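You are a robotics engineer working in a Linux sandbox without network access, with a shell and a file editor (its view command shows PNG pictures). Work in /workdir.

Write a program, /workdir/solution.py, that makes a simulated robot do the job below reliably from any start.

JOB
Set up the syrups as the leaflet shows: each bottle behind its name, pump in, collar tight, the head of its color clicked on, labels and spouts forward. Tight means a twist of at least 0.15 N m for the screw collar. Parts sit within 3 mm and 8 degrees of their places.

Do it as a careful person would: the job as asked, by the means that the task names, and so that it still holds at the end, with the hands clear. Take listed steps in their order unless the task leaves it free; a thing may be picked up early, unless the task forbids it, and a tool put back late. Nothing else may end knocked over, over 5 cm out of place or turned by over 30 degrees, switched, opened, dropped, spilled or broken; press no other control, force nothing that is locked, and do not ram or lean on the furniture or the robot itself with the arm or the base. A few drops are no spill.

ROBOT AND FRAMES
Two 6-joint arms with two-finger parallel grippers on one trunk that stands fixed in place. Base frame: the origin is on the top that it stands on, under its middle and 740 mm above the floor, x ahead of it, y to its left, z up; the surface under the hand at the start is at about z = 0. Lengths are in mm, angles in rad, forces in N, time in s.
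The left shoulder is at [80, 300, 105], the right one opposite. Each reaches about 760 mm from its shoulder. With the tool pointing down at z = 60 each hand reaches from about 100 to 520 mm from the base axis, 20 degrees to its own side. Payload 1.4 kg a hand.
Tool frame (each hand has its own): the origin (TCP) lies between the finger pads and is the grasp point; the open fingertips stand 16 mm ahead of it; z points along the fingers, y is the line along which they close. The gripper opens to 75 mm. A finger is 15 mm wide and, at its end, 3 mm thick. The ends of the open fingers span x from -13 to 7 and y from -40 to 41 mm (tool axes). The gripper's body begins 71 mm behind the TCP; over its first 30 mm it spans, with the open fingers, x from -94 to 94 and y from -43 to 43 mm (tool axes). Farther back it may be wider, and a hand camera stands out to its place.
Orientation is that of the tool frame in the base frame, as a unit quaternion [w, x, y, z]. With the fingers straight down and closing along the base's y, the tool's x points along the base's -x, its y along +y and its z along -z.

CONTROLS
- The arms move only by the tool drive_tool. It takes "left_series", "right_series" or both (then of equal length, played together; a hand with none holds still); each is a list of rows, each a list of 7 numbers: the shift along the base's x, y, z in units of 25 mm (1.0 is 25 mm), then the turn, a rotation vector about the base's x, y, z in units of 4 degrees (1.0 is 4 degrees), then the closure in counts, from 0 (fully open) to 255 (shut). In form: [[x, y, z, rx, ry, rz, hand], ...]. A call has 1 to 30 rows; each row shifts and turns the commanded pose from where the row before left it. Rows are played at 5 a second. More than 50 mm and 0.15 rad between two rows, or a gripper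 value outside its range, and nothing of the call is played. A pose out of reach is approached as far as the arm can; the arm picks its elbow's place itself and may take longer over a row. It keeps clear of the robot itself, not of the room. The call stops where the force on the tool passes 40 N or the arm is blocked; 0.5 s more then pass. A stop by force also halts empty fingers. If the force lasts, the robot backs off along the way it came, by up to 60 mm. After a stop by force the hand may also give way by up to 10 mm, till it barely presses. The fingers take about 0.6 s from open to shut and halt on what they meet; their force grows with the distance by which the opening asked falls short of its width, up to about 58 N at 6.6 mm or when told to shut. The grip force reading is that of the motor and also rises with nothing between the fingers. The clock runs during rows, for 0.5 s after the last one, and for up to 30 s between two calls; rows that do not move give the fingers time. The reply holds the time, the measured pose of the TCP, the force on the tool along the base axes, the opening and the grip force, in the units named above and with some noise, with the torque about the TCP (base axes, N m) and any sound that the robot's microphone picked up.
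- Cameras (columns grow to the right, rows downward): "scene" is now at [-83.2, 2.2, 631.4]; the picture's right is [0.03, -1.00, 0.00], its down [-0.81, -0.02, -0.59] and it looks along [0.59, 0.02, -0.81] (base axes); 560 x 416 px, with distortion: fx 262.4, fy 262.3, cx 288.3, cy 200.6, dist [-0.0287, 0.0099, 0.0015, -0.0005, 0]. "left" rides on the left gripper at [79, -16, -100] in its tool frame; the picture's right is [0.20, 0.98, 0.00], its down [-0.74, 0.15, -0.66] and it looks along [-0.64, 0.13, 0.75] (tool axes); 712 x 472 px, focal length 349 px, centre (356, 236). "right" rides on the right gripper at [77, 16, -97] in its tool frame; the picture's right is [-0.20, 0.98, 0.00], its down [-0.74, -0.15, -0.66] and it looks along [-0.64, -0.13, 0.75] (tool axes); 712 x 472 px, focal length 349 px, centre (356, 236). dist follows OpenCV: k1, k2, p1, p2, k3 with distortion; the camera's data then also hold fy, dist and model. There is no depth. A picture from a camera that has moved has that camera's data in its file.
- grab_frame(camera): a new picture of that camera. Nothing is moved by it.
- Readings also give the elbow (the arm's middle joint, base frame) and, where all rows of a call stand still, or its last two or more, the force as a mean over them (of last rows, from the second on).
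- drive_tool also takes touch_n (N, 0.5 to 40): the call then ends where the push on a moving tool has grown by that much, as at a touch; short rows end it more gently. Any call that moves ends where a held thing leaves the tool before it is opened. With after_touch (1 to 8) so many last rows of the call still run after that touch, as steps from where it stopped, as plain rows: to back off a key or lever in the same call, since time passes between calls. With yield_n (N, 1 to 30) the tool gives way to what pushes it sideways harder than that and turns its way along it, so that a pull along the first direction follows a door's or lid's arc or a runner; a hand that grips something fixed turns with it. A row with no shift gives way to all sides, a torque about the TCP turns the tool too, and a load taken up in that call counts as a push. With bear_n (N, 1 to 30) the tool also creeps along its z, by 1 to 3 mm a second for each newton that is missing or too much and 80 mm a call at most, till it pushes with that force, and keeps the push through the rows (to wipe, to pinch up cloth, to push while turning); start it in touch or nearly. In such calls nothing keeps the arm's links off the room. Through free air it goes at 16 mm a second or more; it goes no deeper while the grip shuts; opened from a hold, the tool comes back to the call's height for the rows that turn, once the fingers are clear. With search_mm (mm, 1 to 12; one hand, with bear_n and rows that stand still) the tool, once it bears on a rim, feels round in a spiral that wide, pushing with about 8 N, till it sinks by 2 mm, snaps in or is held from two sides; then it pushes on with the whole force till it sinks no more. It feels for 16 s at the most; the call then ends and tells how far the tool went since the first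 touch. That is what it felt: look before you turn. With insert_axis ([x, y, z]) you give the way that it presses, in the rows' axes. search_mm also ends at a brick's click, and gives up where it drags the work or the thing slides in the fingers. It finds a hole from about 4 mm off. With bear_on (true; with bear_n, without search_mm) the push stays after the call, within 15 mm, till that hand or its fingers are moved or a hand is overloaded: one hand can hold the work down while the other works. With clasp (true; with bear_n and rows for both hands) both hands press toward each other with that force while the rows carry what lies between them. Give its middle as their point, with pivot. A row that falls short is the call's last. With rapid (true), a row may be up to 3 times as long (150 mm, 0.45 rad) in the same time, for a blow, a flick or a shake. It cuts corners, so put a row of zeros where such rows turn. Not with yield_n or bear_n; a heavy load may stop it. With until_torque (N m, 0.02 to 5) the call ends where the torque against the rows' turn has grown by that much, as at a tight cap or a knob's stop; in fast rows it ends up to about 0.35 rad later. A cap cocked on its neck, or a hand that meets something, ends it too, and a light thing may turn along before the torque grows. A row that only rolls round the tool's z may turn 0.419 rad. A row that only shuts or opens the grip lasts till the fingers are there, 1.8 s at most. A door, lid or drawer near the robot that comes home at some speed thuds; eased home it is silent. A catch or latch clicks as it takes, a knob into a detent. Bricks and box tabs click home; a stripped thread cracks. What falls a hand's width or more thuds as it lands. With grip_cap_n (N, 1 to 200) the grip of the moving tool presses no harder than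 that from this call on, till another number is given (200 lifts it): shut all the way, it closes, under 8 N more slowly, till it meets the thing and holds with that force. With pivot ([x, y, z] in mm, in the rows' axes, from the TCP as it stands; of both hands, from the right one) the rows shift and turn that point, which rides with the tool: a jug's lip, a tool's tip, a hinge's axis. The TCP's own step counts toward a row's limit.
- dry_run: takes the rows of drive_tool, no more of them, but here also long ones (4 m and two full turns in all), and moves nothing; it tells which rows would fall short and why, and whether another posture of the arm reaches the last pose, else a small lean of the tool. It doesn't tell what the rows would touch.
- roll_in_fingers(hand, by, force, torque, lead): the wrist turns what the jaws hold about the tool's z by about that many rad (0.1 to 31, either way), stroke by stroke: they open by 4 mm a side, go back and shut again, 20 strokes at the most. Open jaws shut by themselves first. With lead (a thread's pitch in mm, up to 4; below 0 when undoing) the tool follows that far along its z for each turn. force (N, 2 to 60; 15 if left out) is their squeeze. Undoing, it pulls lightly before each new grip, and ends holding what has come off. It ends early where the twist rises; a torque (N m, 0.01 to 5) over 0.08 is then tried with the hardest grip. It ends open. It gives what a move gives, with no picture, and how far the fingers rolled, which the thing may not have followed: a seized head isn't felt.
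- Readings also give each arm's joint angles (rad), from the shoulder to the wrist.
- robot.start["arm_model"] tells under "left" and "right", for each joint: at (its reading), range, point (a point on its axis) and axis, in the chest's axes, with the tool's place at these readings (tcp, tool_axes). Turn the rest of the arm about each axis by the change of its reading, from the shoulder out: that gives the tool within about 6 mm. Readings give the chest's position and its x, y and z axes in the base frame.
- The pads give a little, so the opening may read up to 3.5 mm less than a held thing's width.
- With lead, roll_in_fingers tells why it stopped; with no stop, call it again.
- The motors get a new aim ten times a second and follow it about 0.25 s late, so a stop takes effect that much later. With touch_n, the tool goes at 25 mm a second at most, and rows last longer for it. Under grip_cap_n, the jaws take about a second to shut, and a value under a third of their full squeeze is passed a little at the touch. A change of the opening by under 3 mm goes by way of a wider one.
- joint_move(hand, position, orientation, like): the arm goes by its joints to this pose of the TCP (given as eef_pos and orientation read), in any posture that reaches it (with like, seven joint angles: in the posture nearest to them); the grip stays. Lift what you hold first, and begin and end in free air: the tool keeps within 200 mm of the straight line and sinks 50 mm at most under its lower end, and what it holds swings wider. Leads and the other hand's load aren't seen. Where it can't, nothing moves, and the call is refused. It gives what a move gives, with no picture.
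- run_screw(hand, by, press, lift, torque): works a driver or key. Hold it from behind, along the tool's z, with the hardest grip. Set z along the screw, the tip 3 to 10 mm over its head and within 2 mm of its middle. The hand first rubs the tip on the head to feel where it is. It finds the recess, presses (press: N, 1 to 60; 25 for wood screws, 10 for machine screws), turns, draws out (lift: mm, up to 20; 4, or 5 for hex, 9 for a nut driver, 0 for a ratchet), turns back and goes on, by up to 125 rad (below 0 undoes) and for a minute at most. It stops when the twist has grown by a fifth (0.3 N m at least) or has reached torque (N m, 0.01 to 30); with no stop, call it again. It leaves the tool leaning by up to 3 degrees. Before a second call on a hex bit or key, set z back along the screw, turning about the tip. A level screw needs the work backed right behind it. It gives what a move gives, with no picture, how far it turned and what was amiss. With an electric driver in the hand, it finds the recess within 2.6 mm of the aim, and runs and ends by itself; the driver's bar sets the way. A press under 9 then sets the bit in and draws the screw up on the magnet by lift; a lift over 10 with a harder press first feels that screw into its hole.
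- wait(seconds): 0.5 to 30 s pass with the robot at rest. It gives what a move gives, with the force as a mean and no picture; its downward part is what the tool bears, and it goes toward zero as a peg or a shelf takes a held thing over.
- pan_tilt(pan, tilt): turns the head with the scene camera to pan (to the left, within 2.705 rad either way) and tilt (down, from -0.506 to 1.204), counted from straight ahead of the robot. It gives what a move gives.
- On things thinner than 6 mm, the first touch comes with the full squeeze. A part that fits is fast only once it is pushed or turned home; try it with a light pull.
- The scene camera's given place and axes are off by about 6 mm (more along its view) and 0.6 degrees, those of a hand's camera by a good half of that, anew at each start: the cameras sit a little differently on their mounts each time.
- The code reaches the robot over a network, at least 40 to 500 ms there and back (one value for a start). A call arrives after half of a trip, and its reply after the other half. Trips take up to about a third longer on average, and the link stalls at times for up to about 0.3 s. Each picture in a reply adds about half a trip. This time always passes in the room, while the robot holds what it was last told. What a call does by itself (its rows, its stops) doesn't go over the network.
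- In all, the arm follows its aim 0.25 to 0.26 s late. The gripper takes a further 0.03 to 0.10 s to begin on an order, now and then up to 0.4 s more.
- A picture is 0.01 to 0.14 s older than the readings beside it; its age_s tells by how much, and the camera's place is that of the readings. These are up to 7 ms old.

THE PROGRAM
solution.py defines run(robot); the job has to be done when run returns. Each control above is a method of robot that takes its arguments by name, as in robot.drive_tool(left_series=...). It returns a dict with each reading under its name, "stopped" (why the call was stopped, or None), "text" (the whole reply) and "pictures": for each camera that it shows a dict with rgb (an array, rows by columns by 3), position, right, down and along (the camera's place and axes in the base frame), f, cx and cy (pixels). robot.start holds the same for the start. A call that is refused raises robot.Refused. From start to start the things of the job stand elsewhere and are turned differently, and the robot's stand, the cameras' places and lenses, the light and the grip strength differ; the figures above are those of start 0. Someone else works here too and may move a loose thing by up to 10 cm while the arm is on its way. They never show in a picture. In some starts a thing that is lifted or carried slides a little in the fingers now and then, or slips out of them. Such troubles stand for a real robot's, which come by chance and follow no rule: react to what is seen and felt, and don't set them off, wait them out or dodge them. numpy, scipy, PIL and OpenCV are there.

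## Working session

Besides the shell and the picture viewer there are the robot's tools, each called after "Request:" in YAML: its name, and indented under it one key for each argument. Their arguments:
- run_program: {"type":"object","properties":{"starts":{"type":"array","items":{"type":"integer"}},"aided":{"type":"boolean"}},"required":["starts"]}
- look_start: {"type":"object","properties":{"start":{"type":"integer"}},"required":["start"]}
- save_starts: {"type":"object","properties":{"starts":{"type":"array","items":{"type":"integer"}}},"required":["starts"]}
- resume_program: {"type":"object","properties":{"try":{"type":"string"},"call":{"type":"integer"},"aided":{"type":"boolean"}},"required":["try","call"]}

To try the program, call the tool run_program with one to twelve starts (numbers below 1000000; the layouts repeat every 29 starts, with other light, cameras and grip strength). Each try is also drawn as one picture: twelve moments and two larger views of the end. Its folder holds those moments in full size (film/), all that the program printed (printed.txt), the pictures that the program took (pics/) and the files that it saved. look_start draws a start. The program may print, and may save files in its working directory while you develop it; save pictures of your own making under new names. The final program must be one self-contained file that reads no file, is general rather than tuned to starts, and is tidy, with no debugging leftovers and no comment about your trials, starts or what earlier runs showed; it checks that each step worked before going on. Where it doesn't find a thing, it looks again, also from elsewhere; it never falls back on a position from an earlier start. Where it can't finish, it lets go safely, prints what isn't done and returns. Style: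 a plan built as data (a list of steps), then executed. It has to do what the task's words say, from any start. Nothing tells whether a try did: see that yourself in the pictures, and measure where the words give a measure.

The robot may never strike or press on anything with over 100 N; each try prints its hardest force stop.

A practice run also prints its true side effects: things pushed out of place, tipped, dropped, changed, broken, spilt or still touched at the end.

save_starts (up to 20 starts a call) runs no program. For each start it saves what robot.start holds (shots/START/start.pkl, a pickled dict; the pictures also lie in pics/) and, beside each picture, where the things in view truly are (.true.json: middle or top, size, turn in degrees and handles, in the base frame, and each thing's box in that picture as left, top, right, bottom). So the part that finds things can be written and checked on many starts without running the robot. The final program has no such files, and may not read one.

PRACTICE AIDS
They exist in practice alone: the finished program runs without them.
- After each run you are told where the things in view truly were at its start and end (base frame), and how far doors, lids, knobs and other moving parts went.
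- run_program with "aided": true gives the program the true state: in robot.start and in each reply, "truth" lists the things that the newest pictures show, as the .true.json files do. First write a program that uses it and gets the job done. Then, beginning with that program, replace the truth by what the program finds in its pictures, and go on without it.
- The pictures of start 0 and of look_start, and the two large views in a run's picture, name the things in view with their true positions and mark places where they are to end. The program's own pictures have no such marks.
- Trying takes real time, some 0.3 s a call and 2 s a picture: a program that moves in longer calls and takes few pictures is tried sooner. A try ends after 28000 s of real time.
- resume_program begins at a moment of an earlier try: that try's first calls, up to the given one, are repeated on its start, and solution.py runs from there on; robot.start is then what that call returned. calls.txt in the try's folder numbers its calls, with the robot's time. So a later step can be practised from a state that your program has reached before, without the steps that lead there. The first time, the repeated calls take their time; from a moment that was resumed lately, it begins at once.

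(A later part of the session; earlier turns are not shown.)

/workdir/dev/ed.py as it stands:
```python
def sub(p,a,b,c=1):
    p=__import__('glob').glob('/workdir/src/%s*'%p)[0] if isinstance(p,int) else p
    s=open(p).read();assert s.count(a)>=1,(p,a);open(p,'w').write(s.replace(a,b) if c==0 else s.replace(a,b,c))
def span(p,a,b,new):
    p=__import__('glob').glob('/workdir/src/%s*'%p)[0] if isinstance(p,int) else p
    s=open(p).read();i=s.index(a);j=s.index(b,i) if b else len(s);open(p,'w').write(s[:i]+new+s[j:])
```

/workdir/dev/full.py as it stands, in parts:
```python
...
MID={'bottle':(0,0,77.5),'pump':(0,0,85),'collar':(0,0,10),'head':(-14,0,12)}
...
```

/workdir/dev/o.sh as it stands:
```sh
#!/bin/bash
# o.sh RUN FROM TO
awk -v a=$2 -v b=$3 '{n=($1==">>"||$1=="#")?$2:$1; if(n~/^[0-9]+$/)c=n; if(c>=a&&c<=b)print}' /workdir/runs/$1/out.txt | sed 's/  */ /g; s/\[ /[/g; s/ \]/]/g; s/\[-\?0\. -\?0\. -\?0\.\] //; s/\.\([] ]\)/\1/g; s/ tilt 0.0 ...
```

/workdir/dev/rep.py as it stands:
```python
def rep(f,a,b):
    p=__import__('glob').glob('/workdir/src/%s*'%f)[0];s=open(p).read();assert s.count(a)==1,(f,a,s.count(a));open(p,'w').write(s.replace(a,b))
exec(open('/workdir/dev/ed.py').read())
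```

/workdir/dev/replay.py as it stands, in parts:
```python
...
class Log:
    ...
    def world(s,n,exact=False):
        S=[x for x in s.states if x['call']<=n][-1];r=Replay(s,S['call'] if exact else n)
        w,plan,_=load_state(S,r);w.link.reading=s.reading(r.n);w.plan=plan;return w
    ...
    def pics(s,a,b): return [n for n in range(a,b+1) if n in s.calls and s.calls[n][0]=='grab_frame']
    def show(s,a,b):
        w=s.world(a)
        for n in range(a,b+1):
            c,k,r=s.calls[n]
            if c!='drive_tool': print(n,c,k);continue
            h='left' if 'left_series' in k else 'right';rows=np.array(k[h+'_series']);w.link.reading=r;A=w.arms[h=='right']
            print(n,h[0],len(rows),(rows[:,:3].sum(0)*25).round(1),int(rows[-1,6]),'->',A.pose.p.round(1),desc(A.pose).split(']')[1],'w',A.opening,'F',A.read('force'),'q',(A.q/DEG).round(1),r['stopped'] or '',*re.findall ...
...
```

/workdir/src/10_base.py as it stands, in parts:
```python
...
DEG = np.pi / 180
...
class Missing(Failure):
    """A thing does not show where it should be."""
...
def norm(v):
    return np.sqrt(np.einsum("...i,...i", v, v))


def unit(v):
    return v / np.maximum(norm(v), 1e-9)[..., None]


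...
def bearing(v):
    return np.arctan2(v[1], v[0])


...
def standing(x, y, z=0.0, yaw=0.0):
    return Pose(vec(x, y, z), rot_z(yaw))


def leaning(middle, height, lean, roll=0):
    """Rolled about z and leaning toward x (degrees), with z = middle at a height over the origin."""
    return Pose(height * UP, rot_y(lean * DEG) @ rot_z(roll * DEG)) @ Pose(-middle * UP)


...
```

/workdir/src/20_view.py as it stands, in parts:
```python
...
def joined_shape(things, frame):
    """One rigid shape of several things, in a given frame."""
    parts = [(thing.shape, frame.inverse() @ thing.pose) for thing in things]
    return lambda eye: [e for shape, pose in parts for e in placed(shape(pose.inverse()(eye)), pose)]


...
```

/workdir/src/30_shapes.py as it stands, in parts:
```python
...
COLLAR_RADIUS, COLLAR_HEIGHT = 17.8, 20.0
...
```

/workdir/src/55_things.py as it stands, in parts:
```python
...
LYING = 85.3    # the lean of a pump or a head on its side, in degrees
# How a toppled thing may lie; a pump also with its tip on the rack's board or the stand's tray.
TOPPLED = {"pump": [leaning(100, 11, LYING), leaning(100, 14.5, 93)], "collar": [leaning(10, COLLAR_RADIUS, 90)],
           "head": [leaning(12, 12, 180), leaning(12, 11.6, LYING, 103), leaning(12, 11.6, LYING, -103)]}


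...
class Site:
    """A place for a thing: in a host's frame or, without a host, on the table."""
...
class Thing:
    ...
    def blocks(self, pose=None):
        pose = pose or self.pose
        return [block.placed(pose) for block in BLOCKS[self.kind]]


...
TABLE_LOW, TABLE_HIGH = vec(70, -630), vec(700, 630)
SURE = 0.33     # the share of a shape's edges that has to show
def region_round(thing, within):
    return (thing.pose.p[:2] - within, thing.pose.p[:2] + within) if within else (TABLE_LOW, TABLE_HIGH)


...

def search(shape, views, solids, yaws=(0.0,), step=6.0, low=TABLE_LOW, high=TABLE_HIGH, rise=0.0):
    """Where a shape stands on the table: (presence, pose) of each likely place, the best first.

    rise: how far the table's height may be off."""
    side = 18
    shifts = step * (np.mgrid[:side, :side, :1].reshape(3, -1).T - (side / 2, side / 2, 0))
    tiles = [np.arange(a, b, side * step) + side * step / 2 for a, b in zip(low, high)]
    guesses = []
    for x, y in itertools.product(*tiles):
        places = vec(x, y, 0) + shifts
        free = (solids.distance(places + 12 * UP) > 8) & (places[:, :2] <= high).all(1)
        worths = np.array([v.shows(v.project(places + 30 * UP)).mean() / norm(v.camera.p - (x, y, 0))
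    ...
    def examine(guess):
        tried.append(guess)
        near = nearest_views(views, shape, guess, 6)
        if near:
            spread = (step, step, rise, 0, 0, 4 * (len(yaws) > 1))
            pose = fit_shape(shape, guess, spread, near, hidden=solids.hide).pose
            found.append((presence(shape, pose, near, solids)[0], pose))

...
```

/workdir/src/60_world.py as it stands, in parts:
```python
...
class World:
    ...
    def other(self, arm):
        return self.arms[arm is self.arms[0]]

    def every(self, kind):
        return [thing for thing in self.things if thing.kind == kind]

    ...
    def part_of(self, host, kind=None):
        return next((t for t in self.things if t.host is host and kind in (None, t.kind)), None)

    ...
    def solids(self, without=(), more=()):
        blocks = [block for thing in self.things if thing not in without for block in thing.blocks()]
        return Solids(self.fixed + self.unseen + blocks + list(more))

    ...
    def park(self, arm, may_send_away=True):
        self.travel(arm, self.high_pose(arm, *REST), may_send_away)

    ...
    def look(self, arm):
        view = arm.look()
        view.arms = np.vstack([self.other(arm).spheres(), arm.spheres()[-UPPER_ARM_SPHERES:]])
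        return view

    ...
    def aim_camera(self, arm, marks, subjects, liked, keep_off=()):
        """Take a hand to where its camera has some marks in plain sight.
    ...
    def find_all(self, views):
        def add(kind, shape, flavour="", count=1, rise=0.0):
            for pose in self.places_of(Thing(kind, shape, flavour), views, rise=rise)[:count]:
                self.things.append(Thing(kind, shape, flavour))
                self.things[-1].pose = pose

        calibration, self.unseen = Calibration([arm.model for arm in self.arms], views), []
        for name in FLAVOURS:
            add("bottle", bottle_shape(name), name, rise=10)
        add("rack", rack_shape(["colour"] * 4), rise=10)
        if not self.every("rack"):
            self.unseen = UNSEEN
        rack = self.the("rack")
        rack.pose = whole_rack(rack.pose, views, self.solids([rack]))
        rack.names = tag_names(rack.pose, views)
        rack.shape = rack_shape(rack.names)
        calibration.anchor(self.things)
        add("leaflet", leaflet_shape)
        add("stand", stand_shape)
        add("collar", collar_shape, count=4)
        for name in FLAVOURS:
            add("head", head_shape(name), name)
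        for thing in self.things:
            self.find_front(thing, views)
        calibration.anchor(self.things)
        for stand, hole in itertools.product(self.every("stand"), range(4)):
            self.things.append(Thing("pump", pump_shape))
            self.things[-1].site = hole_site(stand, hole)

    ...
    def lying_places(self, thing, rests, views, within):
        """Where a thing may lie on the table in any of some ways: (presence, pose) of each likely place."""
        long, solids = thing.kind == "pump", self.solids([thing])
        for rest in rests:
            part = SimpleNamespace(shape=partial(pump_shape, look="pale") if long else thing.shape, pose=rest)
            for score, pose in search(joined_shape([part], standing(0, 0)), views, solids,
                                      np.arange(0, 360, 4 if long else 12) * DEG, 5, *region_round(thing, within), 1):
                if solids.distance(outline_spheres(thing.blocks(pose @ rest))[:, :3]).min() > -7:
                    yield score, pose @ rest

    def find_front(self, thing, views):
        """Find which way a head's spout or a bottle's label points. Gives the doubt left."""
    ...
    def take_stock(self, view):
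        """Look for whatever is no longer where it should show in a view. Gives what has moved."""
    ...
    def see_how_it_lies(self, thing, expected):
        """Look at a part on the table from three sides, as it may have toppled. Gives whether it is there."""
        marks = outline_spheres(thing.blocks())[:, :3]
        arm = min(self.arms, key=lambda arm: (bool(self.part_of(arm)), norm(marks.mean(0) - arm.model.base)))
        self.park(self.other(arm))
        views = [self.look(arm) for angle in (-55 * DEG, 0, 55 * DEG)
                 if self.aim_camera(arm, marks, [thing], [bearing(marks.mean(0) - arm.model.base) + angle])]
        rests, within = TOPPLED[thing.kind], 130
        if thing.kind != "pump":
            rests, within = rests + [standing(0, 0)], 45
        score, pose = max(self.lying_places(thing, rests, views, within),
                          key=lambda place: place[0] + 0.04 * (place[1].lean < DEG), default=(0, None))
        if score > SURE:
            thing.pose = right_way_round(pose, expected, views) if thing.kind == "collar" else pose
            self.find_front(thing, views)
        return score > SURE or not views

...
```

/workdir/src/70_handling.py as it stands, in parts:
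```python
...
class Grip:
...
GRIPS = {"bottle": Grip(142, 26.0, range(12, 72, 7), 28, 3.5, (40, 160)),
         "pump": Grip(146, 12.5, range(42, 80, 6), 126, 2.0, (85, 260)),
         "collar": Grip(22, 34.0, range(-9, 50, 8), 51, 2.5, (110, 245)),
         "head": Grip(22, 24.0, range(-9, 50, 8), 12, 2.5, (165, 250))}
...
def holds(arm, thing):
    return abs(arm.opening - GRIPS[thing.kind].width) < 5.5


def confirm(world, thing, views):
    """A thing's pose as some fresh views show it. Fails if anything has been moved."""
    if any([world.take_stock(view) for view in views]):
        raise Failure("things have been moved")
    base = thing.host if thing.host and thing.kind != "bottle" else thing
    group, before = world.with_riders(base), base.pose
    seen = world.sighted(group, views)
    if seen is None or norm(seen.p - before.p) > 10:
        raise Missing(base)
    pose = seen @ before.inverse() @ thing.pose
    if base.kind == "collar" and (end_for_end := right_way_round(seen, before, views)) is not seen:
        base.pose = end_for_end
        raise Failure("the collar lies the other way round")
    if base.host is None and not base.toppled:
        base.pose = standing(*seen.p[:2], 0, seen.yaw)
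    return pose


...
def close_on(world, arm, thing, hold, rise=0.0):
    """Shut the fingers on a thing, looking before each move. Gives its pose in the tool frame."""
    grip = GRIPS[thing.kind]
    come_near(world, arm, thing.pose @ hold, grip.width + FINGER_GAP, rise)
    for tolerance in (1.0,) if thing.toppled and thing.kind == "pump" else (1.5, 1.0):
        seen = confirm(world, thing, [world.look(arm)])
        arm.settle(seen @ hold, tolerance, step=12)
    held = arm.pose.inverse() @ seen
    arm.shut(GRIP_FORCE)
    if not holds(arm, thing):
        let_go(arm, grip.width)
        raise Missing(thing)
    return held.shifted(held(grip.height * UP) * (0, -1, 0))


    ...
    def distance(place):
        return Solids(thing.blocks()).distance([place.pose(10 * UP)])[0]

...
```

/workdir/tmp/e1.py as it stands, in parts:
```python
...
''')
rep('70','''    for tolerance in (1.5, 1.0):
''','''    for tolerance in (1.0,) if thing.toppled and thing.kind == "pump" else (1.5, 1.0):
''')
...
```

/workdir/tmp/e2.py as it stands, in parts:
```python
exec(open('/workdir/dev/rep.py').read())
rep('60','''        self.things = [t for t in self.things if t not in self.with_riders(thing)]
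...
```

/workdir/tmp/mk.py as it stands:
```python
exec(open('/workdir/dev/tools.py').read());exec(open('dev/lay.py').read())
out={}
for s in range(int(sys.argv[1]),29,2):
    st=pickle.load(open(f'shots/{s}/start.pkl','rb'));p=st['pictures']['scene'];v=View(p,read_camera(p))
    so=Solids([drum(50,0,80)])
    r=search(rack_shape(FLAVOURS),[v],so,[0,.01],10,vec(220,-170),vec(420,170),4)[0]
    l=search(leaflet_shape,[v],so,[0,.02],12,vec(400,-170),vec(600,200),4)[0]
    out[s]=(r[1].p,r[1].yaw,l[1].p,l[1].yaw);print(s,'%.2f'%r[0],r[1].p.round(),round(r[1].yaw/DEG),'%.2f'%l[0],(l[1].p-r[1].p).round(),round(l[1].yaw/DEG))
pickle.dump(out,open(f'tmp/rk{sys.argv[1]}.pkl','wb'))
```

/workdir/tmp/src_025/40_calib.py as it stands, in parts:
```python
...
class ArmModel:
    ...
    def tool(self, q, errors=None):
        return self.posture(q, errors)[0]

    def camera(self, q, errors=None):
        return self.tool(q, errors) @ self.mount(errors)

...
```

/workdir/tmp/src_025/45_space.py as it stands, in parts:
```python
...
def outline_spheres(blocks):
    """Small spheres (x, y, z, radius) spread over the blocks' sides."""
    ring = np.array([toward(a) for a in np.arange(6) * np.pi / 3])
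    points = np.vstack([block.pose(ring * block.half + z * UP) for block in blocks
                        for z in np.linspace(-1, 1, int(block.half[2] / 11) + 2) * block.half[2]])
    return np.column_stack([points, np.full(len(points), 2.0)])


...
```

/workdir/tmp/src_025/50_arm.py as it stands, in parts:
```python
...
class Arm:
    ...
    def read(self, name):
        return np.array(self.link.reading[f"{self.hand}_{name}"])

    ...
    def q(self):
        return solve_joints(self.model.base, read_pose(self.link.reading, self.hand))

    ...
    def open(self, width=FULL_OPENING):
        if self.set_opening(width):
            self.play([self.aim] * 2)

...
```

View /workdir/tmp/a.png

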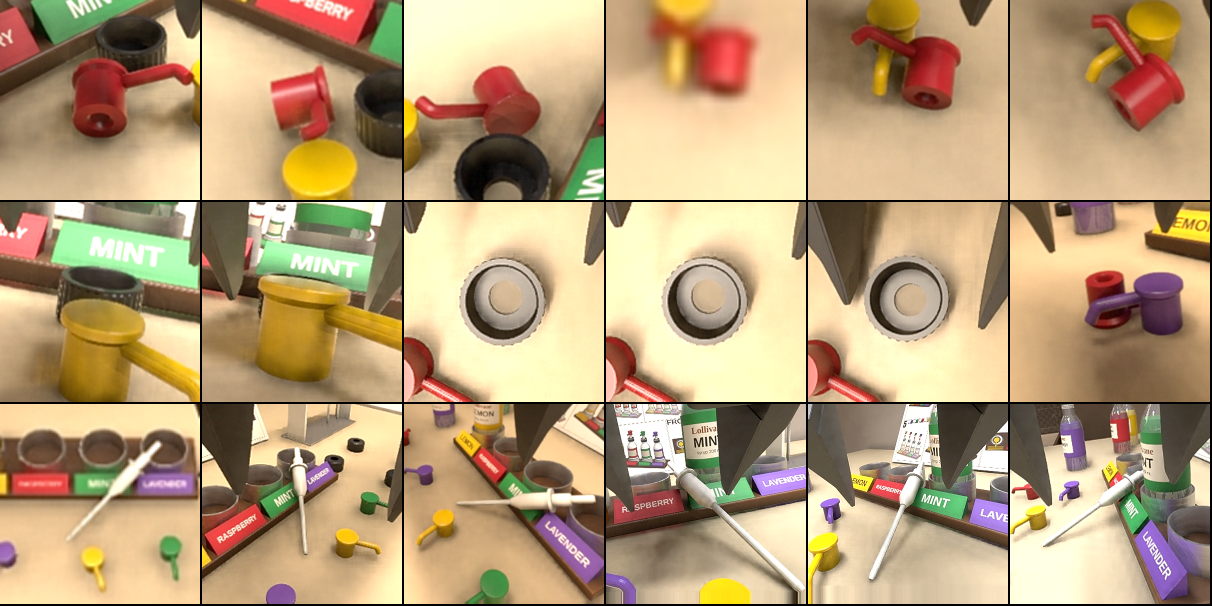

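```bash
cd /workdir; grep -n -A8 "^def leaning" src/*.py | cut -d- -f3- | head -12; grep -n -A42 "^def fit_shape" src/20_view.py | cut -d- -f2- | head -50; cat > tmp/q3.py <<'EOF'
exec(open('/workdir/dev/replay.py').read())
for run,n,kind,i,p in (('027_start7',136,'pump',1,None),('027_start2',400,'collar',2,None),('027_start21',626,'head',3,None)):
    L=Log(run);print(run);L.show(n-5,n+1)
EOF
python tmp/q3.py 2>&1 | sed 's/  */ /g' | cut -c1-150 | head -30;  bash dev/o.sh 027_start7 128 136 | head
```

```text
src/10_base.py:133:def leaning(middle, height, lean, roll=0):
    """Rolled about z and leaning toward x (degrees), with z = middle at a height over the origin."""
    return Pose(height * UP, rot_y(lean * DEG) @ rot_z(roll * DEG)) @ Pose(-middle * UP)


def tool_pose(point, heading, tilt):
    """The fingers lean by tilt from straight down toward heading and close on a level line."""
    return Pose(np.asarray(point, float), rot_z(heading) @ rot_y(np.pi - tilt))

218:def fit_shape(shape, guess, spread, views, reaches=(12, 8, 5, 3, 2), hidden=None, frame=None):
    """Move a shape from its guessed pose until its edges lie on those in the views.

    spread: how far the guess may be off along the frame's axes (mm) and about them (degrees).
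    Blur may swell or shrink an outline, so that is fitted as well."""
    spread = vec(*spread) * vec(1, 1, 1, DEG, DEG, DEG)
    free = np.eye(6)[spread > 0] * spread
    frame = frame or Pose(guess.p)
    inner = frame.inverse() @ guess

    def pose(x):
        return frame @ Pose(np.zeros(3)).nudged(x[:-1] @ free) @ inner

    def misses(x):
        pixels = np.vstack([shape_pixels(v, shape, pose(x)) for v in views])
        return ((pixels - found) * across).sum(1) + 0.6 * x[-1]

    x = np.zeros(len(free) + 1)
    for reach in reaches:
        found, across, weight, in_sight = (np.concatenate(part) for part in zip(
            *[match_edges(v, shape, pose(x), reach, hidden) for v in views]))
        miss = misses(x)
        slope = np.array([(misses(x + 1e-3 * e) - miss) / 1e-3 for e in np.eye(len(x))]).T
        for scale in np.geomspace(reach, max(0.15 * reach, 0.6), 5):
            w = weight / (1 + (miss / scale) ** 2) ** 2
            step = -np.linalg.solve(slope.T * w @ slope + np.eye(len(x)), slope.T @ (w * miss) + x)
            x, miss = x + step, miss + slope @ step
    met = int(((abs(miss) < 1.5) & (weight > 0.1)).sum())
    return Fit(pose(x), met / max(in_sight.sum(), 1), (weight / (1 + miss ** 2)).sum())


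def edge_evidence(view, shape, pose, slack, hidden, shifts=np.zeros((1, 3)), hasty=False):
    """For each shift of a shape: how many of its points have an edge within slack mm,
    and how many are in sight, as shares of all its points."""
    points, _, across, looks = drawn_edges(view, shape, pose)
    keep = np.flatnonzero(looks != "ridge")
    keep = keep[::len(keep) // 24] if hasty else keep
    points, looks = points[keep], looks[keep]
    width = np.maximum(slack * view.focal[0] / norm(points - view.camera.p), 2.0)
    step = (across[keep] * width[:, None])[:, None]
    pixels = view.project(points[:, None] + shifts)
    seen = view.shows(pixels - step) & view.shows(pixels + step)
    if seen.any():
027_start7
131 r 2 [ 0. 0. -0.] 0 -> [ 253.2 -222. 318.3] h31 t54 w 75.1 F [ 0.2 -0.1 -4.8] q [ 10.6 -36.8 94.1 67.9 -17. -10.6] 
132 r 15 [ -4. -35.6 -249.4] 0 -> [ 245.4 -255.2 74.7] h65 t50 w 75.1 F [0.1 0.9 1.8] q [-19.7 -30.3 143.5 57.9 -49.8 -80.2] 
133 grab_frame {'camera': 'left'}
134 grab_frame {'camera': 'right'}
135 grab_frame {'camera': 'scene'}
136 l 30 [-74. 650.3 147.7] 0 -> [174.8 545.8 234.7] h65 t20 w 75.1 F [-1.1 -4.2 -5. ] q [63.5 -4.5 82.9 81.2 -2.9 -0.1] 
137 grab_frame {'camera': 'scene'}
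027_start2
395 l 2 [0.2 0.1 0. ] 0 -> [198.9 275.7 65.9] h100 t35 w 75.2 F [1.9 1.7 0.5] q [ 36.8 -12.7 144.4 69.7 28.7 -60.9] 
396 r 30 [ 9.3 609.3 -141.2] 0 -> [177.9 63.6 90.3] h91 t50 w 75.2 F [1.3 1.3 2.8] q [ 65.1 -5.8 129.6 9.2 -20.3 -20.4] 
397 grab_frame {'camera': 'left'}
398 grab_frame {'camera': 'right'}
399 grab_frame {'camera': 'scene'}
400 r 29 [ -10.7 -609.8 141. ] 0 -> [ 174.7 -544. 235.9] h-65 t20 w 75.2 F [-1.3 4.1 -4.4] q [-66.1 -3.1 81.8 81.7 -0.6 -4.3] 
401 l 2 [-0. -0. -0.] 61 -> [199. 276.6 65.8] h101 t35 w 57.5 F [1.5 2.1 0.1] q [ 37.4 -12.6 144.5 69.7 28.8 -60.9] 
027_start21
621 grab_frame {'camera': 'scene'}
622 l 2 [-0.2 0.3 0.1] 0 -> [180.5 246.9 64.9] h62 t35 w 74.7 F [ 0.5 -1.5 0.5] q [ -43.8 -21.9 137.7 77.9 -31.3 -106.4] 
623 r 2 [-0.1 -0.1 0. ] 0 -> [ 174.3 -544.2 234.6] h-65 t20 w 75.3 F [-0.2 1.7 -1.7] q [-63.1 -3.1 81.6 80.4 0.3 -0.8] 
624 grab_frame {'camera': 'left'}
625 grab_frame {'camera': 'right'}
626 grab_frame {'camera': 'scene'}
627 l 2 [-0. 0. -0.] 95 -> [180.5 246.5 64.7] h62 t35 w 47.1 F [-1.8 -1.4 -2.1] q [ -44. -21.8 137.7 77.9 -31.3 -106.6] 
 130 aim left True dist 241 off 5 elev 10
 132 aim right True dist 192 off 34 elev 10
 135 lying 4 160 0.41 l93 d-121 [204 -190 19] 0.29 l85 d54 [146 -313 2] 0.27 l85 d49 [127 -327 2]
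 136 aim right False dist 109 off 148 elev 37
 136 aim right False dist 109 off 93 elev 37
 136 aim right False dist 109 off 38 elev 37
 136 lying 0 130
 136 found pump None [204 -190 19] [err [-2.5 7 4.9] tilt 93.0/85.0 yaw 59/-151]
>> 136 t=347 cpu=157 wall=605 fix pump 1
```

```bash
cd /workdir; cat > tmp/e3.py <<'EOF'
exec(open('/workdir/dev/rep.py').read())
rep('55','''# How a toppled thing may lie; a pump also with its tip on the rack's board or the stand's tray.
TOPPLED = {"pump": [leaning(100, 11, LYING), leaning(100, 14.5, 93)], "collar": [leaning(10, COLLAR_RADIUS, 90)],
           "head": [leaning(12, 12, 180), leaning(12, 11.6, LYING, 103), leaning(12, 11.6, LYING, -103)]}
''','''# How a toppled thing may lie; a pump also with either end on the rack, a head also with its spout raised.
TOPPLED = {"pump": [leaning(100, 11, LYING), leaning(100, 33, 72), leaning(100, 17, 95)],
           "collar": [leaning(10, COLLAR_RADIUS, 90)],
           "head": [leaning(12, 12, 180)] + [leaning(12, 11.6, LYING, roll) for roll in (103, -103, 68, -68)]}
''')
rep('55','''low=TABLE_LOW, high=TABLE_HIGH, rise=0.0):''','''low=TABLE_LOW, high=TABLE_HIGH, rise=0.0, sway=0.0):''')
rep('55','''    rise: how far the table's height may be off."""''','''    rise and sway: how far its height (mm) and its lean (degrees) may be off."""''')
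rep('55','''spread = (step, step, rise, 0, 0, 4 * (len(yaws) > 1))''','''spread = (step, step, rise, sway, sway, 4 * (len(yaws) > 1))''')
rep('60','''        long, solids = thing.kind == "pump", self.solids([thing])
        for rest in rests:
            part = SimpleNamespace(shape=partial(pump_shape, look="pale") if long else thing.shape, pose=rest)
            for score, pose in search(joined_shape([part], standing(0, 0)), views, solids,
                                      np.arange(0, 360, 4 if long else 12) * DEG, 5, *region_round(thing, within), 1):
''','''        solids, shape, spacing, play = self.solids([thing]), thing.shape, 12, (1, 0)
        if thing.kind == "pump":
            shape, spacing, play = partial(pump_shape, look="pale"), 4, (3, 3)
        for rest in rests:
            lying = joined_shape([SimpleNamespace(shape=shape, pose=rest)], standing(0, 0))
            yaws = np.arange(0, 360, spacing) * DEG
            for score, pose in search(lying, views, solids, yaws, 5, *region_round(thing, within), *play):
''')
rep('60','''        marks = outline_spheres(thing.blocks())[:, :3]
        arm = min(self.arms, key=lambda arm: (bool(self.part_of(arm)), norm(marks.mean(0) - arm.model.base)))
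        self.park(self.other(arm))
        views = [self.look(arm) for angle in (-55 * DEG, 0, 55 * DEG)
                 if self.aim_camera(arm, marks, [thing], [bearing(marks.mean(0) - arm.model.base) + angle])]
''','''        marks, views = outline_spheres(thing.blocks())[:, :3], []
        for arm in sorted(self.arms, key=lambda arm: abs(norm(marks.mean(0) - arm.model.base) - 330)):
            if len(views) < 2 and not self.part_of(arm):
                self.park(self.other(arm))
                views += [self.look(arm) for angle in (-55 * DEG, 0, 55 * DEG)
                          if self.aim_camera(arm, marks, [thing], [bearing(marks.mean(0) - arm.model.base) + angle])]
''')
rep('60','''            self.find_front(thing, views)
        return score > SURE or not views''','''            self.find_front(thing, views)
            for view in views:
                self.take_stock(view)
        return score > SURE or not views''')
rep('70','''    for tolerance in (1.0,) if thing.toppled and thing.kind == "pump" else (1.5, 1.0):
''','''    for tolerance in (1.5, 1.0):
''')
rep('70','''    return abs(arm.opening - GRIPS[thing.kind].width) < 5.5
''','''    return abs(arm.opening - GRIPS[thing.kind].width) < 5.5 or thing.toppled and arm.opening > 3
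''')
rep('70','''    """A thing's pose as some fresh views show it. Fails if anything has been moved."""''','''    """A thing's pose as some fresh views show it. Fails if anything has been moved.

    What lies toppled may show badly from close by; the grip will tell whether it is there."""''')
rep('70','''    if seen is None or norm(seen.p - before.p) > 10:
        raise Missing(base)
''','''    if seen is None or norm(seen.p - before.p) > 10:
        if thing.toppled:
            return before
        raise Missing(base)
''')
EOF
python tmp/e3.py; cat > tmp/q4.py <<'EOF'
exec(open('/workdir/dev/replay.py').read())
for run in sys.argv[1:]:
    L=Log(run);h=None
    for l in open(f'/workdir/runs/{run}/out.txt'):
        m=re.match(r'\s+(\d+) hunt (.*) \[(.*)\]',l)
        if m: h=m;continue
        m=re.match(r'\s+(\d+) lying ([23]) (45|130)',l)
        if not m or not h: continue
        n=int(m[1]);w=L.world(int(h[1]));p=np.array(h[3].split(),float);name=h[2];h=None
        C=[t for t in w.things if str(t)==name]
        V=[L.view(w,k) for k in L.pics(n-12,n)[-int(m[2]):]];t0=time.time()
        A=np.zeros((3,3));b=np.zeros(3)
        for v in V: d=unit(v.tool.p-v.camera.p);M=np.eye(3)-np.outer(d,d);A+=M;b+=M@v.camera.p
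        c=np.linalg.solve(A+1e-3*np.eye(3),b)
        U=[u for v in V for u in (v.truth or []) if u['name'].endswith(C[0].kind)]
        if not U: continue
        u=min(U,key=lambda u:norm(c-u['centre']))
        t=max(C,key=lambda t:min(norm(t.pose(MID[t.kind])-x['centre']) if x['centre']!=u['centre'] else 999 for x in U+[z for z in L.calls[L.pics(int(n)-25,n)[0]][2]['truth'] if z['name'].endswith(t.kind)]))
        t.site=Site(None,standing(*(np.array(u['centre'][:2])+5)))
        rests=TOPPLED[t.kind]+[standing(0,0)]*(t.kind!='pump')
        if t.kind=='collar' or t.kind=='pump' and u.get('tilt',0)>84 and u.get('tilt')<86 and n>170: continue
        R=sorted(w.lying_places(t,rests,V,60 if t.kind=='pump' else 45),key=lambda e:-e[0]-.04*(e[1].lean<DEG))
        print(run,n,name,'true',u.get('tilt'),round(u['centre'][2]),'|',*['%.2f l%.0f e%.0f;'%(s,q.lean/DEG,norm(q(MID[t.kind])-u['centre'])) for s,q in R[:3]],'%.0fs'%(time.time()-t0),flush=True)
EOF
export OMP_NUM_THREADS=1; (timeout 500 python tmp/q4.py 027_start2 027_start7 026_start1 026_start9 2>&1 | cut -c1-160 | head -24) & (timeout 500 python tmp/q4.py 027_start21 027_start14 026_start12 026_start17 2>&1 | cut -c1-160 | head -24); wait
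```

```text
027_start2 321 raspberry head true 180 12 | 0.72 l180 e8; 0.45 l0 e13; 0.48 l85 e9; 4s
027_start2 357 lavender head true 0 12 | 0.55 l180 e3; 0.44 l85 e6; 0.38 l85 e9; 5s
027_start2 455 lavender head true 84 24 | 0.68 l85 e18; 0.64 l85 e22; 0.58 l85 e10; 5s
027_start2 495 lavender head true 0 12 | 0.86 l0 e10; 0.55 l180 e11; 0.51 l85 e13; 5s
027_start7 165 pump true 85 10 | 0.78 l85 e6; 0.50 l94 e17; 0.38 l84 e41; 17s
027_start7 406 raspberry head true 84 16 | 0.84 l85 e2; 0.60 l85 e7; 0.55 l0 e5; 5s
026_start1 136 pump true 85 10 | 0.80 l85 e8; 0.80 l85 e8; 0.80 l85 e8; 16s
026_start1 162 pump true 85 10 | 0.81 l84 e9; 0.81 l84 e8; 0.80 l84 e10; 17s
026_start9 201 raspberry head true 180 12 | 0.73 l180 e10; 0.54 l0 e29; 0.51 l85 e28; 5s
026_start9 242 raspberry head true 85 9 | 0.93 l85 e8; 0.63 l85 e35; 0.63 l85 e13; 6s
026_start9 410 lavender head true 85 9 | 0.90 l85 e9; 0.64 l85 e14; 0.62 l85 e35; 6s
026_start9 448 lavender head true 0 12 | 0.89 l0 e8; 0.60 l180 e12; 0.58 l85 e9; 6s
027_start21 142 pump true 71 30 | 0.58 l71 e9; 0.57 l71 e9; 0.38 l73 e26; 16s
027_start21 230 pump true 70 30 | 0.57 l70 e8; 0.31 l77 e36; 0.31 l78 e49; 15s
027_start21 558 lavender head true 180 12 | 0.85 l180 e9; 0.67 l0 e8; 0.62 l85 e5; 4s
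027_start21 599 lavender head true 85 9 | 0.93 l85 e9; 0.74 l85 e13; 0.63 l85 e19; 6s
027_start21 666 lavender head true 0 12 | 0.87 l0 e8; 0.62 l180 e7; 0.54 l85 e12; 5s
027_start14 138 pump true 85 10 | 0.78 l86 e5; 0.78 l86 e5; 0.77 l86 e5; 16s
027_start14 167 pump true 85 10 | 0.24 l87 e57; 0.24 l73 e46; 0.18 l97 e64; 14s
027_start14 401 raspberry head true 85 19 | 0.81 l85 e4; 0.69 l85 e9; 0.58 l0 e7; 5s
027_start14 535 raspberry head true 85 9 | 0.82 l85 e5; 0.63 l85 e12; 0.59 l85 e29; 6s
026_start12 137 pump true 85 10 | 0.80 l85 e5; 0.79 l85 e4; 0.78 l85 e4; 16s
026_start12 288 raspberry head true 0 12 | 0.69 l0 e4; 0.45 l85 e7; 0.39 l85 e7; 5s
026_start12 326 lavender head true 85 9 | 0.92 l85 e3; 0.66 l85 e9; 0.61 l85 e25; 6s
026_start12 389 lavender head true 0 12 | 0.86 l0 e5; 0.59 l180 e23; 0.55 l85 e18; 7s
026_start17 136 pump true 93 15 | 0.79 l93 e11; 0.79 l93 e10; 0.79 l93 e10; 13s
026_start17 171 pump true 93 15 | 0.71 l92 e10; 0.70 l92 e10; 0.54 l96 e47; 11s
```

```bash
cd /workdir; cat > tmp/e4.py <<'EOF'
exec(open('/workdir/dev/rep.py').read())
rep('60','''                if solids.distance(outline_spheres(thing.blocks(pose @ rest))[:, :3]).min() > -7:
''','''                outline = outline_spheres(thing.blocks(pose @ rest))[:, :3]
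                if self.solids([thing] + self.every("head")).distance(outline).min() > -7:
''')
EOF
python tmp/e4.py; cat > dev/lint.py <<'EOF'
import ast,re,glob,builtins
s=''.join(open(f).read() for f in sorted(glob.glob('/workdir/src/*.py')))
t=ast.parse(s)
for i,l in enumerate(s.split('\n'),1):
    if len(l)>120 or l!=l.rstrip(): print('LINE',i,len(l),l.strip()[:70])
loads={n.id for n in ast.walk(t) if isinstance(n,ast.Name) and isinstance(n.ctx,ast.Load)};attrs={n.attr for n in ast.walk(t) if isinstance(n,ast.Attribute) and isinstance(n.ctx,ast.Load)}
top=set()
for n in t.body:
    names=[n.name] if hasattr(n,'name') else [(a.asname or a.name) for a in n.names] if hasattr(n,'names') else [x.id for x in ast.walk(n) if isinstance(x,ast.Name) and isinstance(x.ctx,ast.Store)]
    top|=set(names)
    for k in names:
        if k not in loads: print('unused top',k)
for c in ast.walk(t):
    if isinstance(c,ast.ClassDef):
        for f in c.body:
            k=getattr(f,'name',None) or isinstance(f,ast.AnnAssign) and f.target.id
            if k and not k.startswith('__') and k not in attrs: print('unused member',c.name,k)
    if isinstance(c,ast.Attribute) and isinstance(c.ctx,ast.Store) and c.attr not in attrs: print('unread attr',c.attr)
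def fns(b):
    for n in b:
        if isinstance(n,ast.FunctionDef): yield n
        if isinstance(n,ast.ClassDef): yield from fns(n.body)
for f in fns(t.body):
    st={n.id for n in ast.walk(f) if isinstance(n,ast.Name) and isinstance(n.ctx,ast.Store)}|{n.arg for n in ast.walk(f) if isinstance(n,ast.arg)}|{n.name for n in ast.walk(f) if isinstance(n,(ast.FunctionDef,ast.ExceptHandler)) and n is not f and n.name}
    ld={n.id for n in ast.walk(f) if isinstance(n,ast.Name) and isinstance(n.ctx,ast.Load)}
    for k in st-ld-{'_','self'}: print('unused local',f.name,k)
    for k in ld-st-top-set(dir(builtins)): print('UNDEFINED',f.name,k)
    for k in st&top: print('shadows',f.name,k)
print(len(s.split('\n')),'lines')
EOF
python dev/lint.py | head -40; cat dev/mk.py | head -20
```

```text
LINE 1858 121 pose = fit_shape(outline_of(thing), site.pose, (2, 2, 3, 0, 0, 0), nea
unused top run
shadows ramp x
shadows nudged x
shadows standing x
shadows standing z
shadows standing y
shadows leaning roll
shadows solve_joints swing
shadows shows x
shadows shows y
shadows arc_edge z
shadows end_edge z
shadows fit_shape x
unused local finger_shape eye
shadows cup_offset slot
unused local rack_shape eye
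shadows rack_shape slot
shadows stand_shape x
shadows stand_shape z
unused local leaflet_shape eye
shadows leaflet_shape y
shadows read_pose x
shadows read_pose z
shadows read_pose y
shadows __init__ placed
shadows step turn
shadows step x
shadows step y
shadows box x
shadows box z
shadows box y
shadows drum x
shadows drum y
shadows outline_spheres z
shadows distance x
shadows distance z
shadows distance y
shadows paced turn
shadows settle attempt
import sys,glob,pickle,base64,zlib
src=''.join(open(f).read() for f in sorted(glob.glob('/workdir/src/*.py')))
if sys.argv[1:]!=['final']:
    src+='\n'+open('/workdir/dev/spy.py').read()+open('/workdir/dev/full.py').read()
    src+='BUILT=%d\n'%__import__('time').time()
    if len(sys.argv)>2:
        exec(open('/workdir/dev/tools.py').read())
        S=[r for n,k,r in load(sys.argv[1]) if n=='state' and r['call']==int(sys.argv[2])][-1]
        src+='RESUME=%r\nSTEPS=%s\n'%(base64.b64encode(zlib.compress(pickle.dumps(S))),sys.argv[3] if len(sys.argv)>3 else 99)
open('/workdir/solution.py','w').write(src)
```

```bash
cd /workdir; cat src/10_base.py | head -215
```

```text
import itertools
import re
from copy import copy
from dataclasses import dataclass, field
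from functools import partial
from types import SimpleNamespace

import cv2
import numpy as np
from scipy.spatial.distance import cdist
from scipy.spatial.transform import Rotation

DEG = np.pi / 180
UP = np.array([0.0, 0.0, 1.0])


class Failure(Exception):
    """A step could not be done as planned."""


class Missing(Failure):
    """A thing does not show where it should be."""

    def __init__(self, thing):
        super().__init__(f"the {thing} is not where it should be")
        self.thing = thing


def attempt(action, *arguments):
    """Gives the trouble that an action ended in, or None."""
    try:
        action(*arguments)
    except (Failure, ArithmeticError, AttributeError, LookupError, TypeError, ValueError, cv2.error) as trouble:
        return trouble
    return None


# ---------------------------------------------------------------- geometry

def rot_x(a):
    c, s = np.cos(a), np.sin(a)
    return np.array([[1, 0, 0], [0, c, -s], [0, s, c]])


def rot_y(a):
    c, s = np.cos(a), np.sin(a)
    return np.array([[c, 0, s], [0, 1, 0], [-s, 0, c]])


def rot_z(a):
    c, s = np.cos(a), np.sin(a)
    return np.array([[c, -s, 0], [s, c, 0], [0, 0, 1]])


def turn_matrix(vector):
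    return cv2.Rodrigues(np.asarray(vector, float))[0]


def turn_vector(matrix):
    return Rotation.from_matrix(matrix).as_rotvec()


def vec(*numbers):
    return np.array(numbers, float)


def norm(v):
    return np.sqrt(np.einsum("...i,...i", v, v))


def unit(v):
    return v / np.maximum(norm(v), 1e-9)[..., None]


def wrap(angle):
    return (angle + np.pi) % (2 * np.pi) - np.pi


def bearing(v):
    return np.arctan2(v[1], v[0])


def toward(angle):
    return vec(np.cos(angle), np.sin(angle), 0)


def ramp(x, zero, one):
    return np.clip((x - zero) / (one - zero), 0, 1)


@dataclass(frozen=True)
class Pose:
    """A rigid placement: origin p and axes R (as columns)."""
    p: np.ndarray
    R: np.ndarray = field(default_factory=lambda: np.eye(3))

    def __matmul__(self, other):
        return Pose(self.p + self.R @ other.p, self.R @ other.R)

    def __call__(self, points):
        return np.asarray(points, float) @ self.R.T + self.p

    def inverse(self):
        return Pose(-self.R.T @ self.p, self.R.T)

    def shifted(self, by):
        return Pose(self.p + by, self.R)

    def nudged(self, x):
        """Shifted by x[:3] and turned about its own origin by x[3:], in the outer axes."""
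        return Pose(self.p + x[:3], turn_matrix(x[3:6]) @ self.R)

    def swung(self, angle, about):
        """Turned about the upright line through a point."""
        return Pose(about + rot_z(angle) @ (self.p - about), rot_z(angle) @ self.R)

    def gap_to(self, other):
        return np.concatenate([other.p - self.p, turn_vector(other.R @ self.R.T)])

    @property
    def yaw(self):
        return bearing(self.R[:, 0])

    @property
    def lean(self):
        return np.arccos(np.clip(self.R[2, 2], -1, 1))


def standing(x, y, z=0.0, yaw=0.0):
    return Pose(vec(x, y, z), rot_z(yaw))


def leaning(middle, height, lean, roll=0):
    """Rolled about z and leaning toward x (degrees), with z = middle at a height over the origin."""
    return Pose(height * UP, rot_y(lean * DEG) @ rot_z(roll * DEG)) @ Pose(-middle * UP)


def tool_pose(point, heading, tilt):
    """The fingers lean by tilt from straight down toward heading and close on a level line."""
    return Pose(np.asarray(point, float), rot_z(heading) @ rot_y(np.pi - tilt))


def backed(tool, distance):
    return tool.shifted(-distance * tool.R[:, 2])


# -------------------------------------------------------------- kinematics

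UPPER_ARM, FOREARM, FOREARM_RISE, WRIST = 264.0, 245.0, 60.0, 74.0
SHOULDER_REACH = 20.0
TCP_FROM_WRIST = vec(44.0, 0, 166.3)
JOINT_LOW = vec(-2.58, -1.536, 0.035, -1.536, -1.43, -2.059)
JOINT_HIGH = vec(2.58, 2.059, 3.054, 1.536, 1.43, 2.059)    # the fifth stops short of the wrist's singularity
LINK_MASSES = (1.47, 0.98, 0.47, 0.4, 0.7)
SAG_PER_NM = vec(0, 0.03, 0.09, 0.22, 0.45, 0.2) * DEG
STIFFNESS = vec(270, 270, 270, 20, 20, 12) * 1e3    # N mm a radian
JOINT_PLAY = vec(0, 0, 0, 0.05, 0.1, 0) * DEG


def chain(base, q):
    """The tool's pose, a point on each joint's axis, and these axes."""
    a = rot_z(q[0])
    b = a @ rot_y(q[1])
    c = b @ rot_y(q[2])
    d = c @ rot_y(q[3])
    e = d @ rot_x(q[4]) @ rot_z(q[5])
    shoulder = base + SHOULDER_REACH * a[:, 0]
    elbow = shoulder + UPPER_ARM * b[:, 2]
    wrist = elbow + FOREARM * c[:, 2] - FOREARM_RISE * c[:, 0]
    hand = wrist + WRIST * d[:, 2]
    points = np.array([base, shoulder, elbow, wrist, hand, hand])
    axes = np.array([UP, a[:, 1], a[:, 1], a[:, 1], d[:, 0], e[:, 2]])
    return Pose(hand + e @ TCP_FROM_WRIST, e), points, axes


def solve_joints(base, pose):
    """The joint angles, elbow up, that give a tool pose; None beyond the arm's length."""
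    hand = pose.p - pose.R @ TCP_FROM_WRIST - base
    swing = bearing(hand)
    m = rot_z(-swing) @ pose.R
    pitch = (np.arctan2(m[0, 2], m[2, 2]) + 0.5) % (2 * np.pi) - 0.5
    out = np.hypot(hand[0], hand[1]) - SHOULDER_REACH - WRIST * np.sin(pitch)
    high = hand[2] - WRIST * np.cos(pitch)
    fore = np.hypot(FOREARM, FOREARM_RISE)
    cosine = (out ** 2 + high ** 2 - UPPER_ARM ** 2 - fore ** 2) / (2 * UPPER_ARM * fore)
    if abs(cosine) > 0.999:
        return None
    bend = np.arccos(cosine)
    shoulder = np.arctan2(out, high) - np.arctan2(fore * np.sin(bend), UPPER_ARM + fore * cosine)
    elbow = bend + np.arctan2(FOREARM_RISE, FOREARM)
    return vec(swing, shoulder, elbow, pitch - shoulder - elbow,
               -np.arcsin(np.clip(m[1, 2], -1, 1)), np.arctan2(m[1, 0], m[1, 1]))


def sag(base, q, load):
    """How far each joint gives under the arm's weight and a load (kg) in the fingers."""
    tool, points, axes = chain(base, q)
    centres = np.vstack([(points[1:4] + points[2:5]) / 2, points[4],
                         points[4] + tool.R @ vec(15, 0, 75), tool.p])
    weights = 9.81e-3 * vec(*LINK_MASSES, load)
    borne = np.triu(np.ones((6, 6)), -1) * weights
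    lever = borne @ centres - borne.sum(1)[:, None] * points
    torque = lever[:, 0] * axes[:, 1] - lever[:, 1] * axes[:, 0]
    return SAG_PER_NM * torque + JOINT_PLAY * np.tanh(torque / 0.1)


def joint_room(q):
    """The angle left to the nearest end of a joint's range, the stretched elbow counted as one."""
    if q is None:
        return -1.0
    return min((q - JOINT_LOW).min(), (JOINT_HIGH - q).min(), 0.5 * (q[2] - 0.36))
```

```bash
cd /workdir; python - <<'EOF'
s=open('dev/lint.py').read()
s=s.replace("[x.id for x in ast.walk(n) if isinstance(x,ast.Name) and isinstance(x.ctx,ast.Store)]","[x.id for g in getattr(n,'targets',[]) for x in ast.walk(g) if isinstance(x,ast.Name)]")
open('dev/lint.py','w').write(s)
EOF
python dev/lint.py | head -30; cat src/20_view.py | head -216
```

```text
LINE 1858 121 pose = fit_shape(outline_of(thing), site.pose, (2, 2, 3, 0, 0, 0), nea
unused top run
shadows solve_joints swing
unused local finger_shape eye
unused local rack_shape eye
unused local leaflet_shape eye
shadows __init__ placed
shadows step turn
shadows paced turn
shadows settle attempt
shadows seats_for racked
unused local stopover site
shadows measure_hold swing
2809 lines
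# ---------------------------------------------------------------- pictures

HUES = {"lemon": 85, "raspberry": -8, "mint": 143, "lavender": -68}
LEAST_COLOUR = {"lemon": (0.55, 1.0), "raspberry": (0.5, 0.85),
                "mint": (0.42, 0.7), "lavender": (0.3, 0.55)}

# A finger's corners: x and z in the tool frame, y outward from its inner face.
FINGER_PIECES = (
    [(6, 0, 16), (-7, 0, 16), (6, 3, 16), (-13, 0, 7), (6, 0, -9), (-27, 0, -9), (6, 7, -9)],
    [(6, 0, -9), (-27, 1, -9), (6, 7, -9), (-75, 3, -62), (6, 3, -62), (6, 24, -50), (6, 25, -66)],
)
PALM_CORNERS = [(x, y, z) for x in (6, -88) for y in (-52, 52) for z in (-62, -90)]


class View:
    """A picture with the camera's pose, and what the camera's own hand hides in it."""

    def __init__(self, picture, camera, tool=None, opening=0.0):
        self.rgb = picture["rgb"]
        self.focal = vec(picture["f"], picture.get("fy", picture["f"]))
        self.centre = vec(picture["cx"], picture["cy"]) - 0.5
        self.radial = np.asarray(picture.get("dist", (0, 0)), float)[:2]
        self.camera, self.tool, self.opening = camera, tool, opening
        self.arms = np.zeros((0, 4))    # spheres of the arms that may stand in the way
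        self._maps = {}

    def _stretch(self, xy):
        if not self.radial.any():
            return 1.0
        r2 = np.minimum(norm(xy)[..., None] ** 2, 4.0)
        return 1 + self.radial[0] * r2 + self.radial[1] * r2 ** 2

    def project(self, points, camera=None):
        camera = camera or self.camera
        local = (points - camera.p) @ camera.R
        xy = local[..., :2] / np.maximum(local[..., 2:], 1e-2)
        return xy * self._stretch(xy) * self.focal + self.centre

    def rays(self, pixels):
        seen = xy = (np.asarray(pixels, float) - self.centre) / self.focal
        for _ in range(4):
            xy = seen / self._stretch(xy)
        return unit(np.concatenate([xy, np.ones_like(xy[..., :1])], -1) @ self.camera.R.T)

    def silhouette(self, pieces):
        """A mask of convex pieces, each given by its corners in the base frame."""
        mask = np.zeros(self.rgb.shape[:2], np.uint8)
        for corners in pieces:
            if ((corners - self.camera.p) @ self.camera.R[:, 2]).min() > 5:
                pixels = np.clip(self.project(corners), -5000, 5000).round().astype(np.int32)
                cv2.fillConvexPoly(mask, cv2.convexHull(pixels), 1)
        return mask

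    def map(self, name):
        """A picture made from this one, packed into whole numbers: 255 times its values."""
        if name not in self._maps:
            for each, values in self._make_maps(name):
                self._maps[each] = (255 * values + 0.5).astype(np.uint16 if each == "smooth" else np.uint8)
        return self._maps[name]

    def _make_maps(self, name):
        if name == "open":
            pieces = [(np.array(piece) + (0, self.opening / 2, 0)) * (1, side, 1)
                      for piece in FINGER_PIECES for side in (1, -1)] + [PALM_CORNERS]
            hand = self.silhouette([self.tool(piece) for piece in pieces if self.tool])
            yield name, 1 - cv2.dilate(hand, np.ones((5, 5), np.uint8))
            return
        smooth = cv2.GaussianBlur(self.rgb.astype(np.float32), (0, 0), 0.7)
        yield "smooth", smooth
        red, green, blue = cv2.split(smooth)
        value = np.maximum(np.maximum(red, green), blue)
        dark = ramp(value / np.percentile(value[::4, ::4], 90), 0.55, 0.3)
        yield "dark", dark
        warm, fresh = np.log((red + 4) / (green + 4)) - 0.19, np.log((green + 4) / (blue + 4)) - 0.22
        if name == "pale":
            table = np.percentile((warm + fresh)[dark < 0.2], 70)
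            yield name, ramp(table - warm - fresh, 0.06, 0.14) * (1 - dark)
        strength, hue = np.hypot(warm, fresh), np.arctan2(fresh, warm)
        for flavour in HUES:
            off = abs(hue - HUES[flavour] * DEG)
            yield flavour, ramp(strength, *LEAST_COLOUR[flavour]) * ramp(off, 32 * DEG, 20 * DEG)

    def sample(self, name, pixels):
        if name == "colour":
            return np.max([self.sample(flavour, pixels) for flavour in HUES], 0)
        pixels = np.asarray(pixels, np.float32)
        flat = np.clip(pixels.reshape(-1, 2), -10, 5000)
        grid = np.resize(flat, (len(flat) // 1000 + 1, 1000, 2))
        values = cv2.remap(self.map(name), grid, None, cv2.INTER_LINEAR)
        values = values.reshape((-1,) + values.shape[2:])[:len(flat)]
        return values.reshape(pixels.shape[:-1] + values.shape[1:]) * np.float32(1 / 255)

    def shows(self, pixels):
        """Which pixels lie inside the picture and are not hidden by the hand."""
        (rows, columns, _), (x, y) = self.rgb.shape, np.moveaxis(pixels, -1, 0)
        inside = (x > 2) & (x < columns - 3) & (y > 2) & (y < rows - 3)
        return inside & (self.sample("open", pixels) > 0.5)


# ------------------------------------------------------------ edge fitting

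@dataclass
class Edge:
    """Points along an expected edge, with its direction and the way out of the surface.

    look names the map in which the inner side stands out, or is "any" or "ridge".
    With " on syrup" after it, the outer side may have much the same colour."""
    points: np.ndarray
    along: np.ndarray
    outward: np.ndarray
    look: str


def line_edge(start, end, outward, look, count=8):
    start, span, ones = vec(*start), np.subtract(end, start), np.ones((count, 1))
    steps = np.arange(0.5, count)[:, None] / count
    return Edge(start + steps * span, ones * span / norm(span), ones * outward, look)


def arc_edge(radius, z, first, last, look, outward=None, count=14):
    """An arc about the z axis; the way out is away from the axis unless it is given."""
    angles = first + np.arange(0.5, count) / count * (last - first)
    radial = np.array([np.cos(angles), np.sin(angles), 0 * angles]).T
    out = radial if outward is None else np.ones((count, 1)) * outward
    return Edge(radius * radial + z * UP, radial[:, [1, 0, 2]] * (-1, 1, 1), out, look)


def facing(eye, radius):
    """The range of angles over which a cylinder about the z axis faces the eye."""
    half = np.arccos(min(radius / max(np.hypot(eye[0], eye[1]), 1e-6), 0.99))
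    return bearing(eye) - half, bearing(eye) + half


def side_edges(eye, radius, low, high, look, count=8, top_radius=None):
    return [line_edge(radius * toward(a) + low * UP, (top_radius or radius) * toward(a) + high * UP,
                      toward(a), look, count) for a in facing(eye, radius)]


def end_edge(eye, radius, z, sign, look, count=14):
    """The outline of a cylinder's top (sign 1) or bottom (sign -1)."""
    first, last = facing(eye, radius)
    if (eye[2] - z) * sign > 0:
        first, last = last, first + 2 * np.pi
    return arc_edge(radius, z, first, last, look, sign * UP, count)


def placed(edges, pose):
    return [Edge(pose(e.points), e.along @ pose.R.T, e.outward @ pose.R.T, e.look) for e in edges]


def joined_shape(things, frame):
    """One rigid shape of several things, in a given frame."""
    parts = [(thing.shape, frame.inverse() @ thing.pose) for thing in things]
    return lambda eye: [e for shape, pose in parts for e in placed(shape(pose.inverse()(eye)), pose)]


def shape_pixels(view, shape, pose, camera=None):
    eye = pose.inverse()((camera or view.camera).p)
    return view.project(pose(np.vstack([e.points for e in shape(eye)])), camera)


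def drawn_edges(view, shape, pose):
    """A shape's edge points, their pixels, the way out across the edge in the picture, their looks."""
    edges = shape(pose.inverse()(view.camera.p))
    points, along, outward = (np.vstack([getattr(e, k) for e in edges])
                              for k in ("points", "along", "outward"))
    pixels, ahead, outside = view.project(pose([points, points + 0.1 * along, points + 0.1 * unit(outward)]))
    across = unit(ahead - pixels)[:, ::-1] * (1, -1)
    across *= np.where((across * (outside - pixels)).sum(1) < 0, -1, 1)[:, None]
    return pose(points), pixels, across, np.concatenate([[e.look] * len(e.points) for e in edges])


def match_edges(view, shape, pose, reach, hidden=None):
    """Search across each expected edge point for the picture's edge.

    Gives the pixels found, the directions searched, how clear each find is (0 to 1),
    and which points were in sight."""
    points, pixels, across, looks = drawn_edges(view, shape, pose)
    offsets = np.arange(-reach - 3, reach + 3.1, 0.5)
    track = pixels[:, None] + offsets[:, None] * across[:, None]
    colour = view.sample("smooth", track)
    shown = view.shows(track)

    def ahead(values, steps):
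        return np.roll(values, -steps, 1)

    change = norm(ahead(colour, 1) - ahead(colour, -1))
    gate = np.ones_like(change)
    for look in set(looks) - {"any"}:
        rows = looks == look
        if look == "ridge":
            grey = colour[rows].mean(2)
            change[rows] = np.maximum(2 * grey - ahead(grey, 4) - ahead(grey, -4), 0)
            gate[rows] = ramp(grey - np.maximum(ahead(grey, 5), ahead(grey, -5)), 0, 4)
        else:
            like = view.sample(look.split()[0], track[rows])
            gate[rows] = ahead(like, -5) * (1 - (0.5 if "syrup" in look else 0.85) * ahead(like, 5))
    clear = gate * change / np.sqrt(colour.mean(2) + 20) * ahead(shown, 3) * ahead(shown, -3)
    peak = (change >= ahead(change, 1)) & (change > ahead(change, -1)) & (abs(offsets) <= reach)
    score = np.sqrt(clear) * peak * np.exp(-0.7 * (offsets / reach) ** 2)
    rows, best = np.arange(len(points)), np.clip(score.argmax(1), 1, len(offsets) - 2)
    before, at, after = (change[rows, best + k] for k in (-1, 0, 1))
    fine = np.clip(0.25 * (after - before) / np.maximum(2 * at - before - after, 1e-6), -0.3, 0.3)
    in_sight = shown[:, len(offsets) // 2]
    if hidden is not None:
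        in_sight = in_sight & ~hidden(view, points)
    weight = ramp(clear[rows, best], 0.15, 0.7) * peak[rows, best] * in_sight
    return pixels + (offsets[best] + fine)[:, None] * across, across, weight, in_sight


@dataclass
class Fit:
    pose: Pose
    support: float      # the share of the edge points in sight that met an edge
    worth: float        # their number, each weighed by how clearly and closely it did
```

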